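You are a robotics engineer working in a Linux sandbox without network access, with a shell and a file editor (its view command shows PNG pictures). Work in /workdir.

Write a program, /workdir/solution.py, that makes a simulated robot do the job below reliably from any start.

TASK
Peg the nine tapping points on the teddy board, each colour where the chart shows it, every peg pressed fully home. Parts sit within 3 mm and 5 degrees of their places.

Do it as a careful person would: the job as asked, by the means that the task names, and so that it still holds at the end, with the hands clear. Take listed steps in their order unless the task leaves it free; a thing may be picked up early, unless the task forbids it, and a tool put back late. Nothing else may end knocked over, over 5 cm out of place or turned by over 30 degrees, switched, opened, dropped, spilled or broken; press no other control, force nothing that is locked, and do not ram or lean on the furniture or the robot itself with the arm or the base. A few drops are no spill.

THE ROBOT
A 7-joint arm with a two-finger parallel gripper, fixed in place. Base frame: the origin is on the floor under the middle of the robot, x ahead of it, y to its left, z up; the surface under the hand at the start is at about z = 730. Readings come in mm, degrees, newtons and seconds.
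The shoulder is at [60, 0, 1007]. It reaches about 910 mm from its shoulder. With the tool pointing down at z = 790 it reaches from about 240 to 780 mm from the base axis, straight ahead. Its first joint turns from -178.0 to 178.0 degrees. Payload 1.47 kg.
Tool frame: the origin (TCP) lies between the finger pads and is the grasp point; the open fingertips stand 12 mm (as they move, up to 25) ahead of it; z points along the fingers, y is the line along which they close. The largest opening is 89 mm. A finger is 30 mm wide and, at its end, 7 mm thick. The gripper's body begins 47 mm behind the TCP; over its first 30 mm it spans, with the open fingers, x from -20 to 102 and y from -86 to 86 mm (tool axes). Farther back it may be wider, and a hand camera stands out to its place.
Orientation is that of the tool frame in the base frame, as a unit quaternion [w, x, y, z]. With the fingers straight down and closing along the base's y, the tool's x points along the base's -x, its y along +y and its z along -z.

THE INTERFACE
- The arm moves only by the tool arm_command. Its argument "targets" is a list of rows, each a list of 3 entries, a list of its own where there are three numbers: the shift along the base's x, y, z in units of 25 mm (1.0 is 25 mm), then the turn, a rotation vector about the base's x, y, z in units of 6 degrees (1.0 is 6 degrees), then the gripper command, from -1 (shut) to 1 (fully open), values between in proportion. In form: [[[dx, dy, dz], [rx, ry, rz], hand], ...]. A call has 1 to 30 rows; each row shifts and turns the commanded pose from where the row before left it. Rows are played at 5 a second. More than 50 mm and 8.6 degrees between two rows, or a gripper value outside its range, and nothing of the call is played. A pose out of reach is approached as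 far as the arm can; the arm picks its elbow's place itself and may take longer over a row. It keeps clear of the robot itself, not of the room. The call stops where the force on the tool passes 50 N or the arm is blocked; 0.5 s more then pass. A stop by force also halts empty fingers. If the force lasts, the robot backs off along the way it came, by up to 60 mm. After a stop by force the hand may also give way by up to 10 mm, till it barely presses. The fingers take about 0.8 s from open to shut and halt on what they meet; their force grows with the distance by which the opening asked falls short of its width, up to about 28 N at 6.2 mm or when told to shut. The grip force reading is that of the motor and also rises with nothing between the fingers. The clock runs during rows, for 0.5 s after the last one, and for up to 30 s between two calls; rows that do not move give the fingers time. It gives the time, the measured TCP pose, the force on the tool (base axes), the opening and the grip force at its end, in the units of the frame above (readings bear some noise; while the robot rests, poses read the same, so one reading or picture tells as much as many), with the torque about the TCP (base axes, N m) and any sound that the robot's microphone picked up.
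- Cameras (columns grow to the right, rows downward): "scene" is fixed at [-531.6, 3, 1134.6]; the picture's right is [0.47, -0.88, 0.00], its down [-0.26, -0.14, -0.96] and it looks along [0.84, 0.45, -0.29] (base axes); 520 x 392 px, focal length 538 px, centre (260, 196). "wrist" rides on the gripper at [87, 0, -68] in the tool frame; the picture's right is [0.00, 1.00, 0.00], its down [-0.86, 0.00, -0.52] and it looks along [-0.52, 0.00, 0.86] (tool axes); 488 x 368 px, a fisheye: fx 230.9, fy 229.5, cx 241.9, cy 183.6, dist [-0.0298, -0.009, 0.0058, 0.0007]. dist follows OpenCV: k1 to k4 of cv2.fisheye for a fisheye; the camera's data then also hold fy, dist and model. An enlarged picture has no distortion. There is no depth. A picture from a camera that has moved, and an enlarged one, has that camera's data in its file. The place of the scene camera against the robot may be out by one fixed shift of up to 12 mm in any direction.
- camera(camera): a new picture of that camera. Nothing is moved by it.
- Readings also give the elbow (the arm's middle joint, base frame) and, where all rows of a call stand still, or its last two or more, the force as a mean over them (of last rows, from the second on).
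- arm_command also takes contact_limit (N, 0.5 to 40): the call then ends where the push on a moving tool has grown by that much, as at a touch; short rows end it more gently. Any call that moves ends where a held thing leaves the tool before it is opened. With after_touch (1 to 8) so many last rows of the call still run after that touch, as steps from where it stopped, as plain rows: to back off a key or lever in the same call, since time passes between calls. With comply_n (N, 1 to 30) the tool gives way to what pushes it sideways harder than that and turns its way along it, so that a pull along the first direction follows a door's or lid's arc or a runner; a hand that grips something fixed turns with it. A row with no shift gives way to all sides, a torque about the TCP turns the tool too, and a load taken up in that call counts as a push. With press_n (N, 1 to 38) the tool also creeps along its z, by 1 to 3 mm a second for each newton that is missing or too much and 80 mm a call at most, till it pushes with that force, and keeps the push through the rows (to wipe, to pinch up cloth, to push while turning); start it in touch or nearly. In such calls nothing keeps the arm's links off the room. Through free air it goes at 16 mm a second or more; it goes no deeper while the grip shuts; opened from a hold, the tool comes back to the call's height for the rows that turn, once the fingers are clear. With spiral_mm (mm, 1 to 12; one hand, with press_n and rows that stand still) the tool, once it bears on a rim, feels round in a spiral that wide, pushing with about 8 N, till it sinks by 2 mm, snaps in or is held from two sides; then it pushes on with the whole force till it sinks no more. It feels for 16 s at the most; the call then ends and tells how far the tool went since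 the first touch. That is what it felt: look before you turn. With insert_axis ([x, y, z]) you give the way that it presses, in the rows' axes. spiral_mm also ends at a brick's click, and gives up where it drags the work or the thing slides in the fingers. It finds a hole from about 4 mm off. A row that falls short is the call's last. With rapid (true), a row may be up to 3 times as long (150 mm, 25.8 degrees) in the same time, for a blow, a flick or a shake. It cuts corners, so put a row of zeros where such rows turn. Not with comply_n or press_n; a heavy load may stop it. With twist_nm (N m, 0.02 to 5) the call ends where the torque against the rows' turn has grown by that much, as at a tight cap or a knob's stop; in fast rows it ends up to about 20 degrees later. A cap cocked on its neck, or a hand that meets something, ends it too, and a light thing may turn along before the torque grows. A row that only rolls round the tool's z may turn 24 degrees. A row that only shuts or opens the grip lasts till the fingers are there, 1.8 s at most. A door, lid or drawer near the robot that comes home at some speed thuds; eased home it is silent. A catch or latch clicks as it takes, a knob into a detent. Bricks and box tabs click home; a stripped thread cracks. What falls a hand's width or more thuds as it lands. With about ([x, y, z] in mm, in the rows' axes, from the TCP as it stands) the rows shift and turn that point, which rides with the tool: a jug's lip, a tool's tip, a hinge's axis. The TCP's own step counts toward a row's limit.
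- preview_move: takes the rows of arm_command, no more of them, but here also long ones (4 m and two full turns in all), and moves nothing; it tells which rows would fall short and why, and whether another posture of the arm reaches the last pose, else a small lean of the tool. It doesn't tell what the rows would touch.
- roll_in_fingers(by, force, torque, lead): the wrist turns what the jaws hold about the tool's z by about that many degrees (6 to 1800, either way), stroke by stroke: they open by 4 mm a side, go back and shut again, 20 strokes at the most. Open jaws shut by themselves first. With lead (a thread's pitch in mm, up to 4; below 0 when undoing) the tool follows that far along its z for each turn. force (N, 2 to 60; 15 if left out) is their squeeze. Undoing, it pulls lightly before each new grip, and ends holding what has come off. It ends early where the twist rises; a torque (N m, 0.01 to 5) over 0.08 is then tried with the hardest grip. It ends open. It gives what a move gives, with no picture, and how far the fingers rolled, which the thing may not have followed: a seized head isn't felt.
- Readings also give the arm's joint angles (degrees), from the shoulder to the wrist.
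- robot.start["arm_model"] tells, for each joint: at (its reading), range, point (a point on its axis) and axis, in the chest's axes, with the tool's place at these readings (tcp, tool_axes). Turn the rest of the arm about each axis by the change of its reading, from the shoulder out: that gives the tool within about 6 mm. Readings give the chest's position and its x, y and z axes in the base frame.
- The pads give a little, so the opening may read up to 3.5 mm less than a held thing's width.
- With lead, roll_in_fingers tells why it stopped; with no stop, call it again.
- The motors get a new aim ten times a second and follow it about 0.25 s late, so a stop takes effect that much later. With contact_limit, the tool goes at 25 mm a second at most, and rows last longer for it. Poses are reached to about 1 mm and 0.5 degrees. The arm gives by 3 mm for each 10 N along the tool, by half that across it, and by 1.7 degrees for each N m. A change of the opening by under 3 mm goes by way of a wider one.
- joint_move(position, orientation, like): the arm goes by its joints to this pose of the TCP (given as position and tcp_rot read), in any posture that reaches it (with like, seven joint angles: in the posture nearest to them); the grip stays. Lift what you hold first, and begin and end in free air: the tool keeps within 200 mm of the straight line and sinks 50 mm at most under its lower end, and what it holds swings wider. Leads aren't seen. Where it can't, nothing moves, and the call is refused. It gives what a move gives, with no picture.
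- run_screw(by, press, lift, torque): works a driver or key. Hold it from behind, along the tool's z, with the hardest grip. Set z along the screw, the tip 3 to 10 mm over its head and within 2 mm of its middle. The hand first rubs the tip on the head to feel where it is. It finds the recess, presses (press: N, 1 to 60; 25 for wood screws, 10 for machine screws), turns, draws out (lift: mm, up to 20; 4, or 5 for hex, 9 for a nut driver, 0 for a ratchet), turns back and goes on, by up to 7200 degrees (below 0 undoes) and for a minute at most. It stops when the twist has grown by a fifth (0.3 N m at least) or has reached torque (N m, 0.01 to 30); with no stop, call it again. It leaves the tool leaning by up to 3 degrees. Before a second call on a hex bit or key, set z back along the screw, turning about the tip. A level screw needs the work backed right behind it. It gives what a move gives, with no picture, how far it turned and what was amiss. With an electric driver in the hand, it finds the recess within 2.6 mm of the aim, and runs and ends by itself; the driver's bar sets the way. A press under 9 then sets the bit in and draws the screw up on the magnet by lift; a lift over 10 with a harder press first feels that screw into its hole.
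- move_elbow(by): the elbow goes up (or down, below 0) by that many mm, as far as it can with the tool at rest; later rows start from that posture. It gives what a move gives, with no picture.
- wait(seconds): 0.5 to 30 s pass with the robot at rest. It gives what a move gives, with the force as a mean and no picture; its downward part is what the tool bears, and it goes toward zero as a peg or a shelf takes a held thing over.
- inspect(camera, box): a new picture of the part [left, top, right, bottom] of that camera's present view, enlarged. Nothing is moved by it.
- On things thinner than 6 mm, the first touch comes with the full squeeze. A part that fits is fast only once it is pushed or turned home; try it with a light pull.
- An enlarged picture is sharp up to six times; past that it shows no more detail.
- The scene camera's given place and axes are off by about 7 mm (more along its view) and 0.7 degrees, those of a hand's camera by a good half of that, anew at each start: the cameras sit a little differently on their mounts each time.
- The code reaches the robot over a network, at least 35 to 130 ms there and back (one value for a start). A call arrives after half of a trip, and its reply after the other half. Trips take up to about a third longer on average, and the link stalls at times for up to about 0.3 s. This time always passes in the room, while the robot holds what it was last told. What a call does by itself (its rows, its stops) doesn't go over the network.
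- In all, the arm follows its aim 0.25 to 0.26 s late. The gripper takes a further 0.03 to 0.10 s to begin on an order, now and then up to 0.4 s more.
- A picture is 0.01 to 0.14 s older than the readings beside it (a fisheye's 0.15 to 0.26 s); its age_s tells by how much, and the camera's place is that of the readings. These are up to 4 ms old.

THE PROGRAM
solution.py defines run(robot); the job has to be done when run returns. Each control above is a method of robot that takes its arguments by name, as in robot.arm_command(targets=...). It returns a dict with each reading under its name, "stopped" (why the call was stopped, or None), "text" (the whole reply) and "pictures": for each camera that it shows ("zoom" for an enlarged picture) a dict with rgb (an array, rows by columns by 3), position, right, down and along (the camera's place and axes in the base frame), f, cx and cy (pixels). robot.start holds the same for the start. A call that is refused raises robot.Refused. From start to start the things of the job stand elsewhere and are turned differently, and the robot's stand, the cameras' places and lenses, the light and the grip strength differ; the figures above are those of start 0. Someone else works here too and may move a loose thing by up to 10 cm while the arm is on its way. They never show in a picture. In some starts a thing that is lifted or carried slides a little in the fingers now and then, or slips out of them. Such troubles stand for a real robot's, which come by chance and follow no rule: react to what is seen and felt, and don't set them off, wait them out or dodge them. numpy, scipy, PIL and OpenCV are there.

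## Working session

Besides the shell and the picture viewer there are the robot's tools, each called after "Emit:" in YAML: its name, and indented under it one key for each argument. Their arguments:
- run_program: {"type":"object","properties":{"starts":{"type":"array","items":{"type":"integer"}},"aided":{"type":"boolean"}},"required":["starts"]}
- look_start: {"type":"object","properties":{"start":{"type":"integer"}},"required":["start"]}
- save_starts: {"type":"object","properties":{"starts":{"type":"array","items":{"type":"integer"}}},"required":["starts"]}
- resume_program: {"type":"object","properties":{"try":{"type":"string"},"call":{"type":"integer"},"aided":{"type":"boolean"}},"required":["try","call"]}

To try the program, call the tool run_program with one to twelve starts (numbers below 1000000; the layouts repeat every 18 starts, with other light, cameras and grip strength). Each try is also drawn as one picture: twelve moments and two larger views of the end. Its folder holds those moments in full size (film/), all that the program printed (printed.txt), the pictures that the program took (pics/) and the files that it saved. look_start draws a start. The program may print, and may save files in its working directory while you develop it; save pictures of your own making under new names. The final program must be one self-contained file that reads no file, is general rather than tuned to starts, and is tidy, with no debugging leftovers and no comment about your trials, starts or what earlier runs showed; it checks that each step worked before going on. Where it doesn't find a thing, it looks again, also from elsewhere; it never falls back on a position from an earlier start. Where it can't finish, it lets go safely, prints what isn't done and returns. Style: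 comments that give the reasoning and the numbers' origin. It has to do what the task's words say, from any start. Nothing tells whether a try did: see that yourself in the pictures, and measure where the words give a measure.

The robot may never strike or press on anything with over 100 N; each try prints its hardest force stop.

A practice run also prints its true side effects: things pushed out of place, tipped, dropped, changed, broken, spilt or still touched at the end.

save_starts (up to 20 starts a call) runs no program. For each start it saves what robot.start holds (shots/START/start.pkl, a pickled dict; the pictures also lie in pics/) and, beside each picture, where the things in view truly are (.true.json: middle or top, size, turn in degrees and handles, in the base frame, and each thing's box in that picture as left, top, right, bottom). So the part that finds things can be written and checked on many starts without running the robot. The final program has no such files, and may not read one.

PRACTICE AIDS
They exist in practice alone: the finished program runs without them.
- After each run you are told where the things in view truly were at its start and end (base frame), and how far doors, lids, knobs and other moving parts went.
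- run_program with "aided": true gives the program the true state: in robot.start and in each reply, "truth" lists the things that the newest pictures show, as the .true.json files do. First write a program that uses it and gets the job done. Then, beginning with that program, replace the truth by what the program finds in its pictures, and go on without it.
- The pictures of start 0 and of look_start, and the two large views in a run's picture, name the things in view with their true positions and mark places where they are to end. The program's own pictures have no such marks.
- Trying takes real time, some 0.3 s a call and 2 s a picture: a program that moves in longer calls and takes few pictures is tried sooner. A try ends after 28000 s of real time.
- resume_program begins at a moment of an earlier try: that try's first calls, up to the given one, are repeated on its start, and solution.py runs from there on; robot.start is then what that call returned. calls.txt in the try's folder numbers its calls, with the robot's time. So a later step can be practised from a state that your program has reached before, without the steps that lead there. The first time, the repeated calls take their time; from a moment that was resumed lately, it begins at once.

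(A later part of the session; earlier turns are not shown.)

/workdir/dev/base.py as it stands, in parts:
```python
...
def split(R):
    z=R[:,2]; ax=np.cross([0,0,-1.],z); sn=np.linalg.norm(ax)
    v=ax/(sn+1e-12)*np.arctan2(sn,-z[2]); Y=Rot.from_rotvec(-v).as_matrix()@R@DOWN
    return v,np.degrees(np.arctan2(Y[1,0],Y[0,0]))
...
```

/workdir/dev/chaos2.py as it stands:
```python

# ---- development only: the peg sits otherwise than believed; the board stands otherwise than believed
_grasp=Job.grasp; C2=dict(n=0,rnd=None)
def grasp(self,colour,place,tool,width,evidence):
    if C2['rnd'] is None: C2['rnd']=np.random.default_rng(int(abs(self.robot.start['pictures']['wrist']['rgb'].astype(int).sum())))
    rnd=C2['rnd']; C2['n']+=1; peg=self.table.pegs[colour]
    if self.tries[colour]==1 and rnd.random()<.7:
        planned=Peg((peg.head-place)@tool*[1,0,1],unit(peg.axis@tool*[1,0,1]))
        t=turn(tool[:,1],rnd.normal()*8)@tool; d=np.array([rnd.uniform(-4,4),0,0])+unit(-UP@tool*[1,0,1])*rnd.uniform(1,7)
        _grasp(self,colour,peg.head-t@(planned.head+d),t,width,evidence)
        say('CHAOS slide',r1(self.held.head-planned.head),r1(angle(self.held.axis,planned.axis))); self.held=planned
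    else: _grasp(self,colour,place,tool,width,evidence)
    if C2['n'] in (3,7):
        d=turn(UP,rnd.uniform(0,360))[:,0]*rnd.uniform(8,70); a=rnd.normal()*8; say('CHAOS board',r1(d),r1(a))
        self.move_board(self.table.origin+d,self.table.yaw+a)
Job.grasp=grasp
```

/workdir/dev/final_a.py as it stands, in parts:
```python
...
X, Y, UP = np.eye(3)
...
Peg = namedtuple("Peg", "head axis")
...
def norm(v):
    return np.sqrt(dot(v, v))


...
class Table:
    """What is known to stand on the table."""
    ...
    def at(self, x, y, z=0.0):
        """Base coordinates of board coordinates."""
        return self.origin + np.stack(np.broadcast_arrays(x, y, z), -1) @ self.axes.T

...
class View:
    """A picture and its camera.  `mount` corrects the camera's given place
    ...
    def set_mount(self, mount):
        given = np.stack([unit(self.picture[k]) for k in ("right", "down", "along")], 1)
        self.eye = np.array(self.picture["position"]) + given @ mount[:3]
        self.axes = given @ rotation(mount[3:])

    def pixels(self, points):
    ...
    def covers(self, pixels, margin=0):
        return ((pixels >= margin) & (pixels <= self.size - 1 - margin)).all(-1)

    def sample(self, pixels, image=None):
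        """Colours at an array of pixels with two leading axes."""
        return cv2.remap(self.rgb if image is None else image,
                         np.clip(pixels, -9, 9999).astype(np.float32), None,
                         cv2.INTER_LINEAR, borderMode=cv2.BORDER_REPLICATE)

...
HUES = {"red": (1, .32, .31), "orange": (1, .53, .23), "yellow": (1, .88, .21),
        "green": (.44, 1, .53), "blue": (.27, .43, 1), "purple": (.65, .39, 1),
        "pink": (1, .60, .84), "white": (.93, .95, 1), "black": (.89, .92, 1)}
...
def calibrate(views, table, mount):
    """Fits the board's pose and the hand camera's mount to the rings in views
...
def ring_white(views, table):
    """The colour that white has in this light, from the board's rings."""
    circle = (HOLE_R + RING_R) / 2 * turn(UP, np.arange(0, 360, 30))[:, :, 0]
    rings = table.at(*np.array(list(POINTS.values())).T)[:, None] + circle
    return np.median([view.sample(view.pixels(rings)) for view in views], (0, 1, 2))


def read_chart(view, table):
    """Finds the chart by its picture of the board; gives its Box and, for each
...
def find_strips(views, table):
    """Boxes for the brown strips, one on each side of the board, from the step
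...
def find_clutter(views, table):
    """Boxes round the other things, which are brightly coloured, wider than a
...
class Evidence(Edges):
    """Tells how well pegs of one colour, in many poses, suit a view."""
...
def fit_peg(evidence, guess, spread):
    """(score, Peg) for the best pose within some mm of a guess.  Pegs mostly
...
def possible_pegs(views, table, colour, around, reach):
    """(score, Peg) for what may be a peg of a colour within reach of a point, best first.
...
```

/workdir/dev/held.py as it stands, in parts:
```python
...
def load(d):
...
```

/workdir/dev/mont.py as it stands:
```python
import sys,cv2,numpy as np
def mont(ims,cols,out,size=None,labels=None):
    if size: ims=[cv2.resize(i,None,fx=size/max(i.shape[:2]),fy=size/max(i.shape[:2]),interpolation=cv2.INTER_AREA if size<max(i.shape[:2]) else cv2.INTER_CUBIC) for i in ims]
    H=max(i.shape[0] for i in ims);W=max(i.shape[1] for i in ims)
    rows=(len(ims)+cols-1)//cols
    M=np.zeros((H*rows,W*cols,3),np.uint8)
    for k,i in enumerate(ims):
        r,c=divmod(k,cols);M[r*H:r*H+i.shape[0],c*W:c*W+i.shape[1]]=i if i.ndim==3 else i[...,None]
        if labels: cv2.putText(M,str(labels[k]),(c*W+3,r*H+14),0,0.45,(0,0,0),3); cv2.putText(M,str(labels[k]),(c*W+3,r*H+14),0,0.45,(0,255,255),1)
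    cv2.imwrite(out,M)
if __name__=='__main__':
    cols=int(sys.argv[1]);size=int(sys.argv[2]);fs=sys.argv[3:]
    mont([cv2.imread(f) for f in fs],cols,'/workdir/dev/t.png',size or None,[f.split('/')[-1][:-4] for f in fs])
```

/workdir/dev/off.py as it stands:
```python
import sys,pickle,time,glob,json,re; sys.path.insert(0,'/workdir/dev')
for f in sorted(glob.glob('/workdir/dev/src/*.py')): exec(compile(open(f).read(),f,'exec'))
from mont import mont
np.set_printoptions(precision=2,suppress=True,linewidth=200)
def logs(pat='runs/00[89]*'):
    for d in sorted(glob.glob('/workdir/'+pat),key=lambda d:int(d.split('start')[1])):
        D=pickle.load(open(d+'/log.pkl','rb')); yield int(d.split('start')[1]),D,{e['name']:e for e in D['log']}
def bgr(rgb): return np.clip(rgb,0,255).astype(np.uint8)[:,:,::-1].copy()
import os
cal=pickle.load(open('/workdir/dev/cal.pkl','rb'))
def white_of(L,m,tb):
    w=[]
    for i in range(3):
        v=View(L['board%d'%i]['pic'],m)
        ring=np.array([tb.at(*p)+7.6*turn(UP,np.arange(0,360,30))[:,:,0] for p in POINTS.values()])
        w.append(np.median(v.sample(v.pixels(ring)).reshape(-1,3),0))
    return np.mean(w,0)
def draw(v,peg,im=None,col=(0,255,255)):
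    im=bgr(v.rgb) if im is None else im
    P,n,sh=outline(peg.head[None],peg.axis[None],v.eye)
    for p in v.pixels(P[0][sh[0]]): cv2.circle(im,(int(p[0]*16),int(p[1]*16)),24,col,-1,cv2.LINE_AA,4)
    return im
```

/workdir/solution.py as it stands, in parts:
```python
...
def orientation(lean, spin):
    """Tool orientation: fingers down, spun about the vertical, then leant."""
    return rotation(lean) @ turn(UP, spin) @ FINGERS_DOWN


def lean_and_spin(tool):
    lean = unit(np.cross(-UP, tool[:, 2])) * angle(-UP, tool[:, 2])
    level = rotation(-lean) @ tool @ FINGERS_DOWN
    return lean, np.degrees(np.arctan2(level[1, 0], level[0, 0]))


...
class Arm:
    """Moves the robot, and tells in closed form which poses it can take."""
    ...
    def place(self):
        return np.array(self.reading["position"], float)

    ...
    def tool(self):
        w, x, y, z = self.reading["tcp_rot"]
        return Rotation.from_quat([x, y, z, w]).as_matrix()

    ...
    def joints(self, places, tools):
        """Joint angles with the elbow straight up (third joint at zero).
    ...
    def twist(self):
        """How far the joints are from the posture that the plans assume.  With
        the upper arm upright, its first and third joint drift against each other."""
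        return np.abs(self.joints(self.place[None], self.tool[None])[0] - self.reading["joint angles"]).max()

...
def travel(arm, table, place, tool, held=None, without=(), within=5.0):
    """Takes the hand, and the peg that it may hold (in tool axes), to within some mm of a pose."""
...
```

View /workdir/runs/017_start106/film.png

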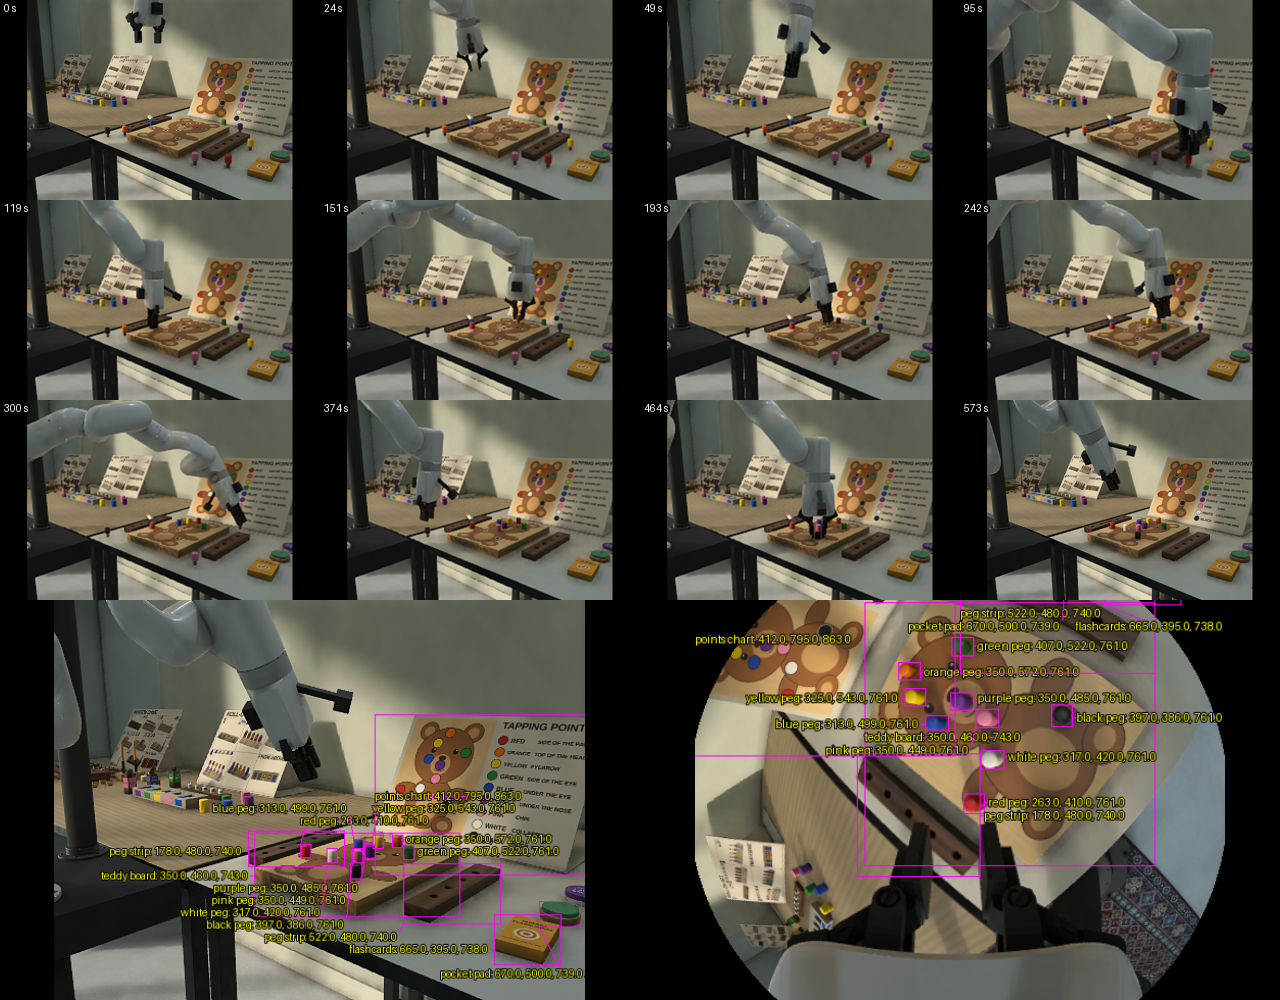

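```bash
cd /workdir && head -12 runs/018_start112/printed.txt; grep -n -v -E 'arm_command|inspect' runs/018_start112/calls.txt | head; sed -n 235,300p runs/018_start112/calls.txt | tr '\n' ';'; ls runs/018_start112/pics | tail -30 | tr '\n' ' '
```

```text
no view of the field at (297, -370): the arm fell short of its pose
white: the peg was not found
pink: the peg was not found
white: the peg was not found
no view of the field at (-170, -110): the arm fell short of its pose
no view of the field at (-170, 110): the arm fell short of its pose
no view of the field at (10, 170): the arm fell short of its pose
no view of the field at (200, 110): the arm fell short of its pose
no view of the field at (200, -110): the arm fell short of its pose
no view of the field at (10, -170): the arm fell short of its pose
no view of the field at (0, 0): the arm fell short of its pose
no view of the field at (-330, -100): the arm fell short of its pose
1:1 1.7 s joint_move
3:3 6.3 s camera
54:54 123.2 s joint_move
60:60 141.4 s joint_move
65:65 157.7 s joint_move
116:116 263.7 s joint_move
471:471 881.6 s joint_move
762:762 1179.4 s joint_move
790:790 1228.7 s joint_move
817:817 1290.7 s joint_move
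235 484.3 s arm_command;236 485.2 s arm_command;237 487.0 s arm_command;238 488.6 s arm_command;239 489.8 s arm_command;240 491.9 s arm_command;241 491.9 s inspect;242 494.4 s arm_command;243 494.4 s inspect;244 497.1 s arm_command;245 497.2 s inspect;246 498.4 s arm_command;247 501.0 s arm_command;248 502.0 s arm_command;249 503.0 s arm_command;250 504.4 s arm_command;251 506.2 s arm_command;252 507.4 s arm_command;253 510.4 s arm_command;254 510.4 s inspect;255 512.0 s arm_command;256 512.1 s inspect;257 513.3 s arm_command;258 515.5 s arm_command;259 516.9 s arm_command;260 518.7 s arm_command;261 520.5 s arm_command;262 521.8 s arm_command;263 523.6 s arm_command;264 524.6 s arm_command;265 526.4 s arm_command;266 528.0 s arm_command;267 529.2 s arm_command;268 531.5 s arm_command;269 531.6 s inspect;270 534.2 s arm_command;271 534.3 s inspect;272 540.1 s arm_command;273 540.1 s inspect;274 541.4 s arm_command;275 543.8 s arm_command;276 544.8 s arm_command;277 545.8 s arm_command;278 546.9 s arm_command;279 548.5 s arm_command;280 550.3 s arm_command;281 551.7 s arm_command;282 553.3 s arm_command;283 553.3 s inspect;284 554.9 s arm_command;285 555.0 s inspect;286 556.3 s arm_command;287 557.3 s arm_command;288 558.3 s arm_command;289 560.5 s arm_command;290 562.3 s arm_command;291 564.0 s arm_command;292 565.4 s arm_command;293 567.2 s arm_command;294 568.2 s arm_command;295 570.0 s arm_command;296 571.6 s arm_command;297 572.8 s arm_command;298 575.5 s arm_command;299 575.5 s inspect;300 578.4 s arm_command;965_zoom.json 965_zoom.png 967_zoom.json 967_zoom.png 970_zoom.json 970_zoom.png 972_zoom.json 972_zoom.png 974_zoom.json 974_zoom.png 976_zoom.json 976_zoom.png 978_zoom.json 978_zoom.png 980_zoom.json 980_zoom.png 982_zoom.json 982_zoom.png 984_zoom.json 984_zoom.png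 987_zoom.json 987_zoom.png 989_zoom.json 989_zoom.png 992_zoom.json 992_zoom.png 994_zoom.json 994_zoom.png 998_zoom.json 998_zoom.png 
```

View /workdir/runs/018_start112/film.png

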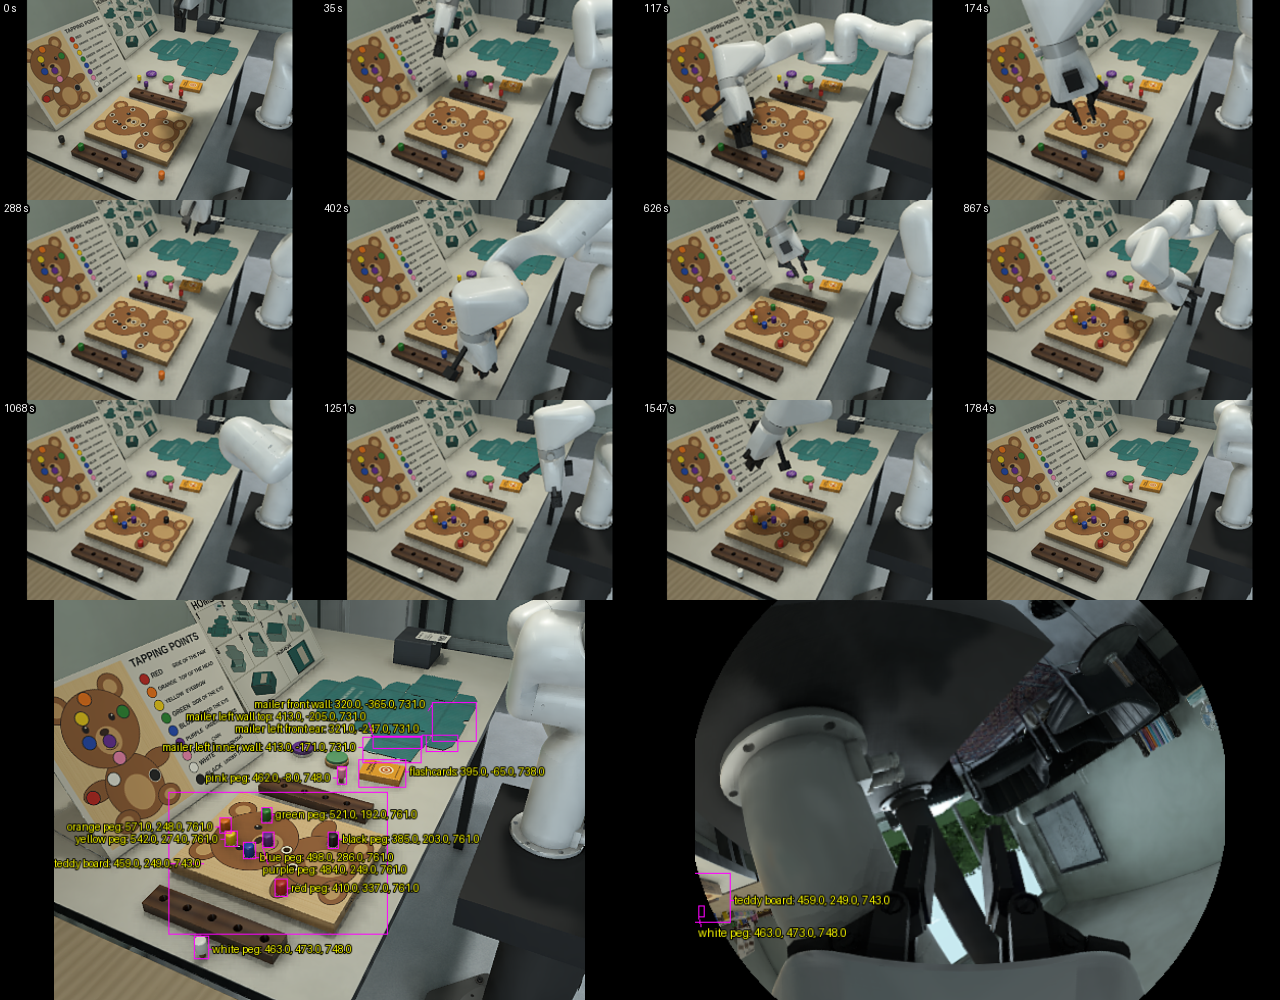

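```bash
cd /workdir && cat runs/018_start112/pics/006_zoom.json 2>/dev/null | head -30; ls runs/018_start112/pics | grep png | sort -n | head -60 | tr '\n' ' '; cat > dev/rep.py <<'EOF'
exec(open('/workdir/dev/off.py').read())
def pics(d,upto=9999):
    out={}
    for f in glob.glob(d+'/pics/*_zoom.json'):
        n=int(os.path.basename(f).split('_')[0])
        if n<=upto:
            p=json.load(open(f)); p['rgb']=cv2.imread(f[:-4]+'png')[:,:,::-1].copy(); out[n]=p
    return dict(sorted(out.items()))
EOF
python3 - <<'EOF'
exec(open('/workdir/dev/rep.py').read())
P=pics('/workdir/runs/018_start112',70); print(list(P)); print({k:v for k,v in next(iter(P.values())).items() if k!='rgb'})
mont([p['rgb'][:,:,::-1] for p in list(P.values())[:30]],6,'/tmp/m.png',300,list(P))
EOF
```

```text
{"position": [410.9, 259.1, 1036.9], "right": [0.944, 0.239, 0.2274], "down": [0.136, -0.91, 0.3917], "along": [0.3006, -0.3389, -0.8915], "f": 370.5, "cx": 242.3, "cy": 441.9, "age_s": 0.181}000_scene.png 000_wrist.png 004_wrist.png 006_zoom.png 009_zoom.png 011_zoom.png 014_zoom.png 016_zoom.png 019_zoom.png 021_zoom.png 023_zoom.png 026_zoom.png 029_zoom.png 031_zoom.png 034_zoom.png 036_zoom.png 039_zoom.png 041_zoom.png 043_zoom.png 046_zoom.png 048_zoom.png 051_zoom.png 057_zoom.png 059_zoom.png 063_zoom.png 066_zoom.png 071_zoom.png 087_zoom.png 091_zoom.png 093_zoom.png 095_zoom.png 097_zoom.png 100_zoom.png 102_zoom.png 104_zoom.png 106_zoom.png 109_zoom.png 111_zoom.png 113_zoom.png 115_zoom.png 126_zoom.png 128_zoom.png 132_zoom.png 134_zoom.png 136_zoom.png 138_zoom.png 141_zoom.png 145_zoom.png 147_zoom.png 150_zoom.png 152_zoom.png 154_zoom.png 156_zoom.png 158_zoom.png 161_zoom.png 163_zoom.png 166_zoom.png 169_zoom.png 172_zoom.png 174_zoom.png [6, 9, 11, 14, 16, 19, 21, 23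, 26, 29, 31, 34, 36, 39, 41, 43, 46, 48, 51, 57, 59, 63, 66]
{'position': [410.9, 259.1, 1036.9], 'right': [0.944, 0.239, 0.2274], 'down': [0.136, -0.91, 0.3917], 'along': [0.3006, -0.3389, -0.8915], 'f': 370.5, 'cx': 242.3, 'cy': 441.9, 'age_s': 0.181}
```

View /tmp/m.png

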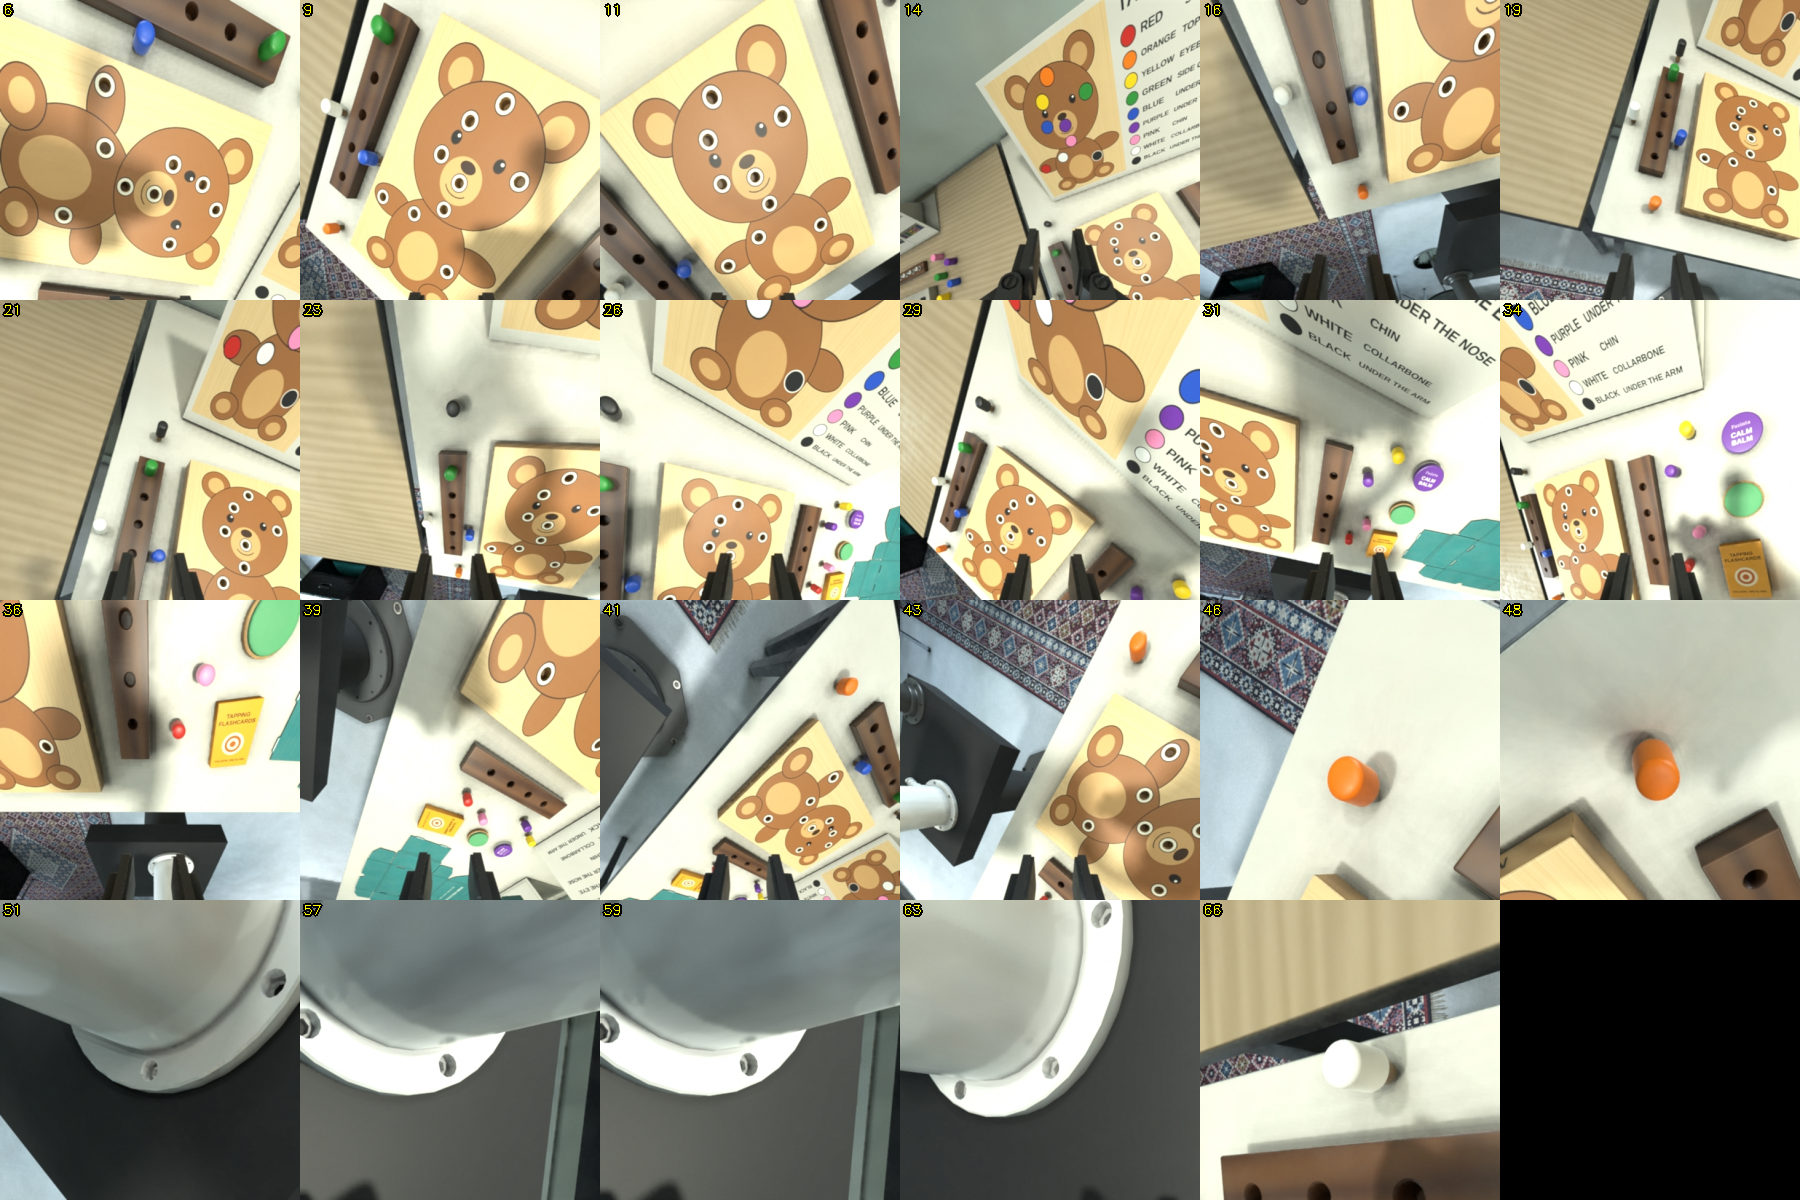

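```bash
cd /workdir && cat > dev/t36.py <<'EOF'
exec(open('/workdir/dev/rep.py').read())
P=pics('/workdir/runs/018_start112',999)
tb=Table([460,250,757],-90); V={n:View(p) for n,p in P.items() if n<=43}
m=calibrate([V[n] for n in (6,9,11)],tb,np.zeros(6)); tb.white=ring_white([V[n] for n in (6,9,11)],tb)
for v in V.values(): v.set_mount(m)
tb.chart,_=read_chart(V[14],tb); vs=[v for n,v in V.items() if n!=14]; m=calibrate(vs,tb,m); print(m,tb.origin,tb.white)
tb.clutter=find_strips(vs,tb); tb.clutter+=find_clutter(vs,tb); print(len(tb.clutter))
pickle.dump((m,tb.origin,tb.yaw,tb.white,tuple(tb.chart),[tuple(c) for c in tb.clutter]),open('/tmp/s112.pkl','wb'))
for c in HUES: print(c,[(round(s,2),p.head.round(0)) for s,p in possible_pegs(vs,tb,c,tb.at(20,0),380)])
ims=[];lab=[]
for c,h in (('pink',[462,-8,755.]),('white',[463,473,755.])):
    h=np.array(h); k=0
    for n,p in P.items():
        v=View(p,m)
        if norm(v.eye-h)<200 and v.covers(v.pixels(h),60) and v.focal[0]>500:
            s=fit_peg([Evidence(v,c,tb)],Peg(h,-UP),1.5)
            print(c,n,round(s[0],2),(s[1].head-h).round(1),v.sample(v.pixels(h)[None,None])[0,0]/tb.white); k+=1
            if k<7: ims.append(draw(v,s[1])); lab.append('%s %d %.2f'%(c,n,s[0]))
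mont(ims,6,'/tmp/m.png',300,lab)
EOF
OMP_NUM_THREADS=1 python3 dev/t36.py
```

```text
[-0.26  1.19 -1.23 -0.17 -0.23 -0.28] [460.28 250.64 757.01] [255.   255.   250.24]
6
red [(np.float64(0.3), array([407.,  17., 754.]))]
orange [(np.float64(0.33), array([305., 407., 755.])), (np.float64(0.3), array([305., 407., 755.]))]
yellow [(np.float64(0.25), array([609.,  -8., 755.]))]
green [(np.float64(0.17), array([570., 423., 761.]))]
blue [(np.float64(0.26), array([439., 386., 756.]))]
purple [(np.float64(0.26), array([560.,  22., 755.]))]
pink [(np.float64(0.12), array([463.,  -8., 754.]))]
white [(np.float64(0.24), array([ 90., -46., 749.])), (np.float64(0.24), array([ 90., -46., 749.])), (np.float64(0.19), array([463., 475., 754.]))]
black [(np.float64(0.27), array([653., 419., 754.]))]
pink 369 0.14 [ 0.6  0.6 -0.4] [1.   0.99 1.02]
pink 371 0.06 [ 0.4  0.1 -0.4] [0.87 0.56 0.66]
pink 378 0.12 [ 0.5  0.3 -0.7] [0.9  0.59 0.68]
pink 380 0.06 [ 0.3 -0.1  0.1] [0.86 0.55 0.65]
pink 409 0.12 [0.5 1.2 0.3] [0.72 0.43 0.52]
pink 411 0.09 [ 0.5  0.6 -0.5] [0.78 0.47 0.58]
pink 439 0.15 [-0.2 -0.1  0.1] [0.61 0.38 0.47]
pink 443 0.09 [0.4 0.7 0.1] [0.84 0.52 0.62]
pink 832 0.09 [ 0.4  1.  -0. ] [0.88 0.57 0.66]
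pink 834 0.11 [ 0.5  0.7 -0.2] [0.78 0.47 0.58]
pink 948 0.16 [-0.2  0.8 -0.7] [1.   0.85 0.95]
pink 950 0.09 [ 0.2  0.6 -0.5] [0.84 0.51 0.63]
pink 980 0.05 [ 0.5  0.5 -0.5] [0.58 0.37 0.45]
pink 982 0.09 [ 0.5 -0.2 -0.5] [1.   1.   1.02]
white 66 0.17 [-0.7  1.2 -0.7] [1.   1.   1.01]
white 71 0.09 [ 0.3  0.6 -0. ] [1.   1.   1.02]
```

View /tmp/m.png

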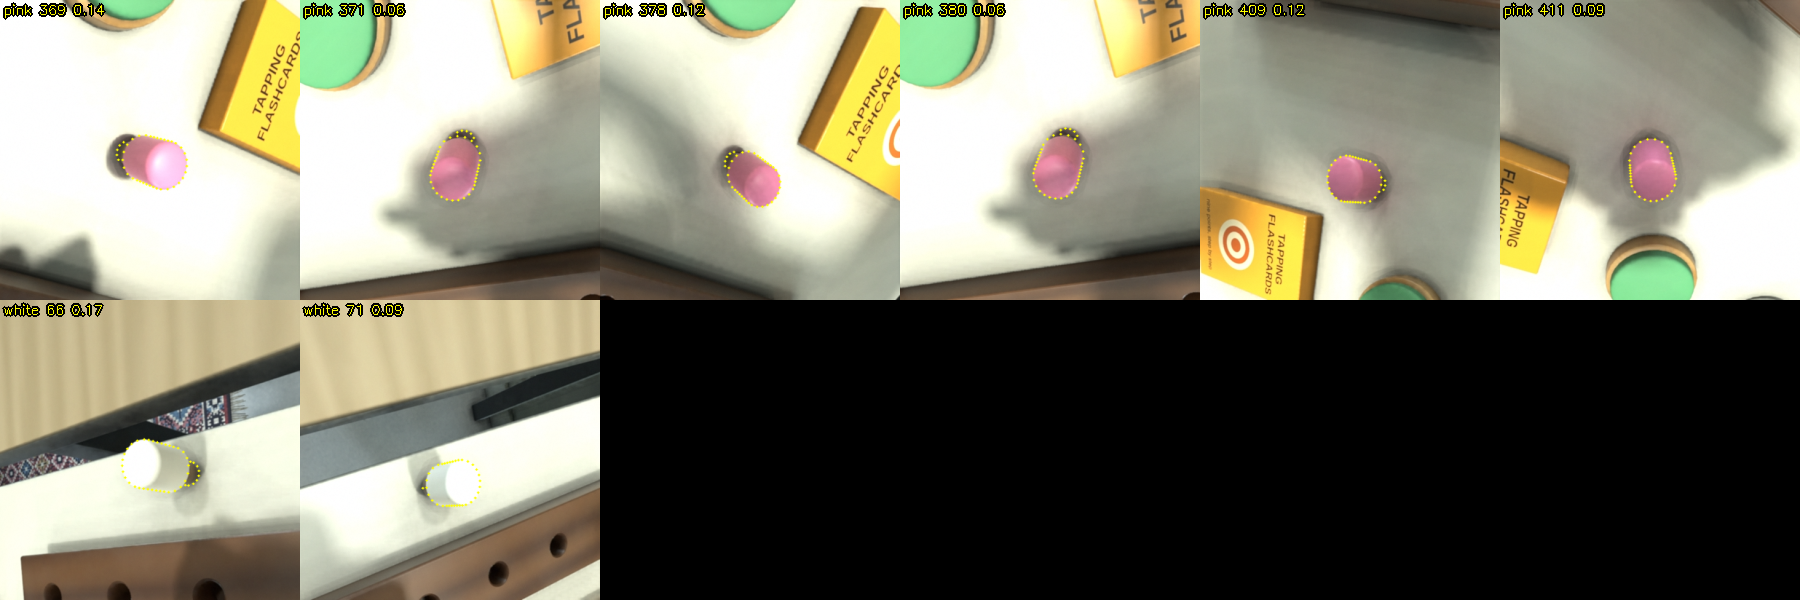

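```bash
cd /workdir && sed -n 462,492p runs/018_start112/calls.txt | tr '\n' ';'; sed -n 755,770p runs/018_start112/calls.txt | tr '\n' ';'; cat dev/src/*.py > solution.py; cat >> solution.py <<'EOF'

def run(robot):
    import pickle
    print({k:v for k,v in robot.start.items() if k in('position','tcp_rot','joint angles','elbow','text')})
    st=dict(robot.start); st.update({k:v for k,v in pickle.loads(MODEL).items() if k not in st}); 
    class R:
        start=st; Refused=robot.Refused
        def __getattr__(s,n):
            def g(**k):
                o=getattr(robot,n)(**k); print(n,o['position'],o['joint angles'],[l for l in o['text'].split('\n') if 'reach' in l or 'stop' in l]); return o
            return g
    arm=Arm(R()); tb=Table([460,250,757],-90); print('twist',arm.twist(),arm.joints(arm.place[None],arm.tool[None]).round(0),lean_and_spin(arm.tool))
    park=(tb.at(0,-60,200),orientation(np.zeros(3),tb.yaw+270))
    try: travel(arm,tb,*park)
    except Trouble as e: print(e)
    x,y,z,w=(float(v) for v in Rotation.from_matrix(park[1]).as_quat())
    try: R().joint_move(position=park[0].tolist(),orientation=[w,x,y,z],like=arm.joints(park[0][None],park[1][None])[0].tolist())
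    except robot.Refused as e: print('refused',e)
EOF
python3 - <<'EOF'
import pickle
s=pickle.load(open('/workdir/shots/22/start.pkl','rb'))
m={k:s[k] for k in ('arm_model','chest position','chest axes')}
open('/workdir/solution.py','a').write('\nMODEL=%r\n'%pickle.dumps(m))
EOF
```

```text
462 862.0 s arm_command;463 862.0 s inspect;464 866.8 s arm_command;465 866.9 s inspect;466 870.6 s arm_command;467 870.7 s inspect;468 875.3 s arm_command;469 875.3 s inspect;470 879.0 s arm_command;471 881.6 s joint_move;472 885.2 s arm_command;473 885.3 s inspect;474 887.7 s arm_command;475 887.8 s inspect;476 889.8 s arm_command;477 889.8 s inspect;478 893.0 s arm_command;479 893.1 s inspect;480 897.1 s arm_command;481 897.2 s inspect;482 899.8 s arm_command;483 899.9 s inspect;484 902.1 s arm_command;485 902.2 s inspect;486 905.8 s arm_command;487 905.8 s inspect;488 908.2 s arm_command;489 908.3 s inspect;490 914.9 s arm_command;491 917.9 s arm_command;492 918.0 s inspect;755 1166.7 s arm_command;756 1167.5 s arm_command;757 1168.3 s arm_command;758 1169.1 s arm_command;759 1172.8 s arm_command;760 1172.9 s inspect;761 1175.9 s arm_command;762 1179.4 s joint_move;763 1182.8 s arm_command;764 1182.9 s inspect;765 1185.9 s arm_command;766 1186.0 s inspect;767 1189.2 s arm_command;768 1189.3 s inspect;769 1193.1 s arm_command;770 1193.2 s inspect;
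```

Emit:
resume_program:
  try: "018_start112"
  call: 560

```text
start 112: the program ran to its end; ended at 1011 s after 5 calls; force stops 0; side effects: none; picture: runs/019_start112/film.png
truly, at the start (base frame, mm): teddy board middle [460.0, 250.0, 743.0], turned -90.0 degrees; red peg middle [407.0, 17.0, 748.0], turned 110.0 degrees; orange peg middle [305.0, 406.0, 748.0], turned 0.0 degrees; yellow peg middle [609.0, -9.0, 748.0], turned 175.0 degrees; green peg middle [570.0, 422.0, 754.0], turned 90.0 degrees; blue peg middle [439.0, 385.0, 748.0], turned -5.0 degrees; purple peg middle [559.0, 21.0, 748.0], turned -67.0 degrees; pink peg middle [462.0, -8.0, 748.0], turned 176.0 degrees; white peg middle [463.0, 473.0, 748.0], turned -131.0 degrees; black peg middle [653.0, 418.0, 748.0], turned 128.0 degrees; peg strip middle [480.0, 78.0, 740.0], turned -90.0 degrees; flashcards middle [395.0, -65.0, 738.0], turned -84.0 degrees; pocket pad middle [500.0, -70.0, 739.0], turned 90.0 degrees
truly, at the end (base frame, mm): teddy board middle [460.0, 250.0, 743.0], turned -90.0 degrees; red peg middle [410.0, 337.0, 761.0], turned 106.0 degrees; orange peg middle [572.0, 250.0, 761.0], turned -1.0 degrees; yellow peg middle [543.0, 275.0, 761.0], turned 125.0 degrees; green peg middle [570.0, 426.0, 754.0], turned 96.0 degrees; blue peg middle [476.0, 282.0, 766.0], turned -97.0 degrees; purple peg middle [574.0, 33.0, 739.0], turned -33.0 degrees; pink peg middle [462.0, -8.0, 748.0], turned 176.0 degrees; white peg middle [463.0, 473.0, 748.0], turned -131.0 degrees; black peg middle [675.0, 421.0, 739.0], turned 95.0 degrees; peg strip middle [480.0, 78.0, 740.0], turned -90.0 degrees; peg strip middle [480.0, 424.0, 740.0],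 turned -89.0 degrees; flashcards middle [395.0, -65.0, 738.0], turned -84.0 degrees; pocket pad middle [500.0, -70.0, 739.0], turned 90.0 degrees; points chart middle [781.0, 162.0, 863.0], turned -97.0 degrees; balm tin middle [585.0, -75.0, 739.0], turned -90.0 degrees
truly, parts that move: mailer left inner wall turns from 90 (shut) to 0 (open) degrees: 0 at the start, 0 to 0 on the way, 0 at the end; mailer left wall top turns from 90 (shut) to 0 (open) degrees: 0 at the start, 0 to 0 on the way, 0 at the end; mailer left front ear turns from 90 (shut) to 0 (open) degrees: -0 at the start, -0 to -0 on the way, -0 at the end; mailer left outer wall turns from 90 (shut) to 0 (open) degrees: 0 at the start, 0 to 0 on the way, 0 at the end; mailer front wall turns from 90 (shut) to 0 (open) degrees: 0 at the start, 0 to 0 on the way, 0 at the end; mailer left lid wing turns from 90 (shut) to 0 (open) degrees: 0 at the start, 0 to 0 on the way, 0 at the end; mailer left back ear turns from 90 (shut) to 0 (open) degrees: 0 at the start, 0 to 0 on the way, 0 at the end; mailer lid turns from 90 (shut) to 0 (open) degrees: -0 at the start, -0 to -0 on the way, -0 at the end
{'text': "time_s: 997.2\nposition: [-28.8, -105.4, 969.6]\ntcp_rot: [0.092, 0.94, 0.288, 0.158]\ncontact_force: [0.0, -0.5, 0.9]\ntorque: [0.01, 0.02, 0.02]\nfinger_gap: 24.9\nfinger_force: 0.0\njoint angles: [-116.6, -68.9, -26.6, 159.7, -5.2, 95.2, -159.2]\nelbow: [155.2, 239.7, 1155.4]\nout of reach, approached as far as the arm can: row 1 (row 1: the arm would meet the robot's body; short by 40.0 mm and 0.0 degrees)\njoints allow a turn about the tool's z of: [260.0, 0.0]\nchest position: [-0.1, 0.1, 1006.9]\nchest axes: [[1.0, 0.0, 0.0], [0.0, 1.0, 0.0], [0.0, 0.0, 1.0]]", 'position': [-28.8, -105.4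, 969.6], 'tcp_rot': [0.092, 0.94, 0.288, 0.158], 'joint angles': [-116.6, -68.9, -26.6, 159.7, -5.2, 95.2, -159.2], 'elbow': [155.2, 239.7, 1155.4]}
twist 330.210660517176 [[-155.  -60.   -0.  159.   13.   98.  171.]] (array([ -4.80316316, -20.51518945,   0.        ]), np.float64(-145.93165424178147))
arm_command [-28.8, -105.4, 969.6] [-116.6, -68.9, -26.6, 159.7, -5.2, 95.2, -159.2] ["out of reach, approached as far as the arm can: row 1 (row 1: the arm would meet the robot's body; short by 42.0 mm and 3.0 degrees)"]
joint_move [-28.8, -105.2, 969.7] [-153.9, -60.6, -0.5, 159.3, 12.6, 97.5, 171.8] []
arm_command [-16.8, -95.5, 968.8] [-154.4, -65.1, -0.9, 160.9, 12.0, 100.3, 172.4] ["out of reach, approached as far as the arm can: row 1 (row 1: the arm would meet the robot's body; short by 26.0 mm and 2.0 degrees)"]
arm_command [-17.0, -95.6, 969.0] [-154.5, -65.1, -0.9, 160.9, 12.0, 100.3, 172.6] ["out of reach, approached as far as the arm can: row 1 (row 1: the arm would meet the robot's body; short by 42.0 mm and 0.0 degrees)"]
the arm fell short of its pose
joint_move [399.8, 250.8, 956.7] [34.2, -8.0, 2.2, 127.4, 0.2, 60.9, 36.2] []
```

Emit:
save_starts:
  starts: [112,200,201,202,203,204,205,206,207,208,209,210,211,212,213,214,215,216,217,218]

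```text
shots/112: start.pkl, pics/000_scene.true.json, pics/000_wrist.true.json
shots/200: start.pkl, pics/000_scene.true.json, pics/000_wrist.true.json
shots/201: start.pkl, pics/000_scene.true.json, pics/000_wrist.true.json
shots/202: start.pkl, pics/000_scene.true.json, pics/000_wrist.true.json
shots/203: start.pkl, pics/000_scene.true.json, pics/000_wrist.true.json
shots/204: start.pkl, pics/000_scene.true.json, pics/000_wrist.true.json
shots/205: start.pkl, pics/000_scene.true.json, pics/000_wrist.true.json
shots/206: start.pkl, pics/000_scene.true.json, pics/000_wrist.true.json
shots/207: start.pkl, pics/000_scene.true.json, pics/000_wrist.true.json
shots/208: start.pkl, pics/000_scene.true.json, pics/000_wrist.true.json
shots/209: start.pkl, pics/000_scene.true.json, pics/000_wrist.true.json
shots/210: start.pkl, pics/000_scene.true.json, pics/000_wrist.true.json
shots/211: start.pkl, pics/000_scene.true.json, pics/000_wrist.true.json
shots/212: start.pkl, pics/000_scene.true.json, pics/000_wrist.true.json
shots/213: start.pkl, pics/000_scene.true.json, pics/000_wrist.true.json
shots/214: start.pkl, pics/000_scene.true.json, pics/000_wrist.true.json
shots/215: start.pkl, pics/000_scene.true.json, pics/000_wrist.true.json
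shots/216: start.pkl, pics/000_scene.true.json, pics/000_wrist.true.json
shots/217: start.pkl, pics/000_scene.true.json, pics/000_wrist.true.json
shots/218: start.pkl, pics/000_scene.true.json, pics/000_wrist.true.json
```

```bash
cd /workdir; ls; ls dev dev/src; wc -l dev/src/*; cat dev/build.sh
```

```text
dev
pics
runs
shots
solution.py
start0
dev:
bad1.pkl
bad2.pkl
bad6.pkl
base.py
build.sh
cal.pkl
chaos.py
chaos2.py
collect.py
ex1.py
ex2.py
ex3.py
ex4.py
final_a.py
grid.py
held.pkl
held.py
kin.py
list.py
maps.pkl
mont.py
odd.sh
off.py
rep.py
sheet.py
sheet_scene0.png
sheet_scene1.png
sheet_wrist0.png
sheet_wrist1.png
showlog.py
spy.py
src
src_v1
src_v2
src_v3
t.png
t1.py
t10.py
t11.py
t12.py
t13.py
t14.py
t15.py
t16.py
t17.py
t18.py
t19.py
t2.py
t20.py
t21.py
t22.py
t23.py
t24.py
t25.py
t26.py
t27.py
t28.py
t29.py
t3.py
t30.py
t31.py
t32.py
t33.py
t34.py
t36.py
t4.py
t5.py
t6.py
t7.py
t8.py
t9.py
t9b.py

dev/src:
00_head.py
10_arm.py
20_space.py
30_camera.py
40_board.py
45_chart.py
50_pegs.py
60_plan.py
70_job.py
  121 dev/src/00_head.py
  166 dev/src/10_arm.py
  204 dev/src/20_space.py
   90 dev/src/30_camera.py
  123 dev/src/40_board.py
  107 dev/src/45_chart.py
  202 dev/src/50_pegs.py
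  222 dev/src/60_plan.py
  477 dev/src/70_job.py
 1712 total
#!/bin/bash
cd /workdir
case "$1" in
 final) cat dev/src/*.py > solution.py;;
 chaos2) cat dev/src/*.py dev/spy.py dev/chaos2.py > solution.py;;
 chaos) cat dev/src/*.py dev/spy.py dev/chaos.py > solution.py;;
 *) cat dev/src/*.py dev/spy.py > solution.py;;
esac
python3 -m pyflakes solution.py 2>/dev/null; python3 -c "compile(open('solution.py').read(),'s','exec')"; wc -l solution.py
```

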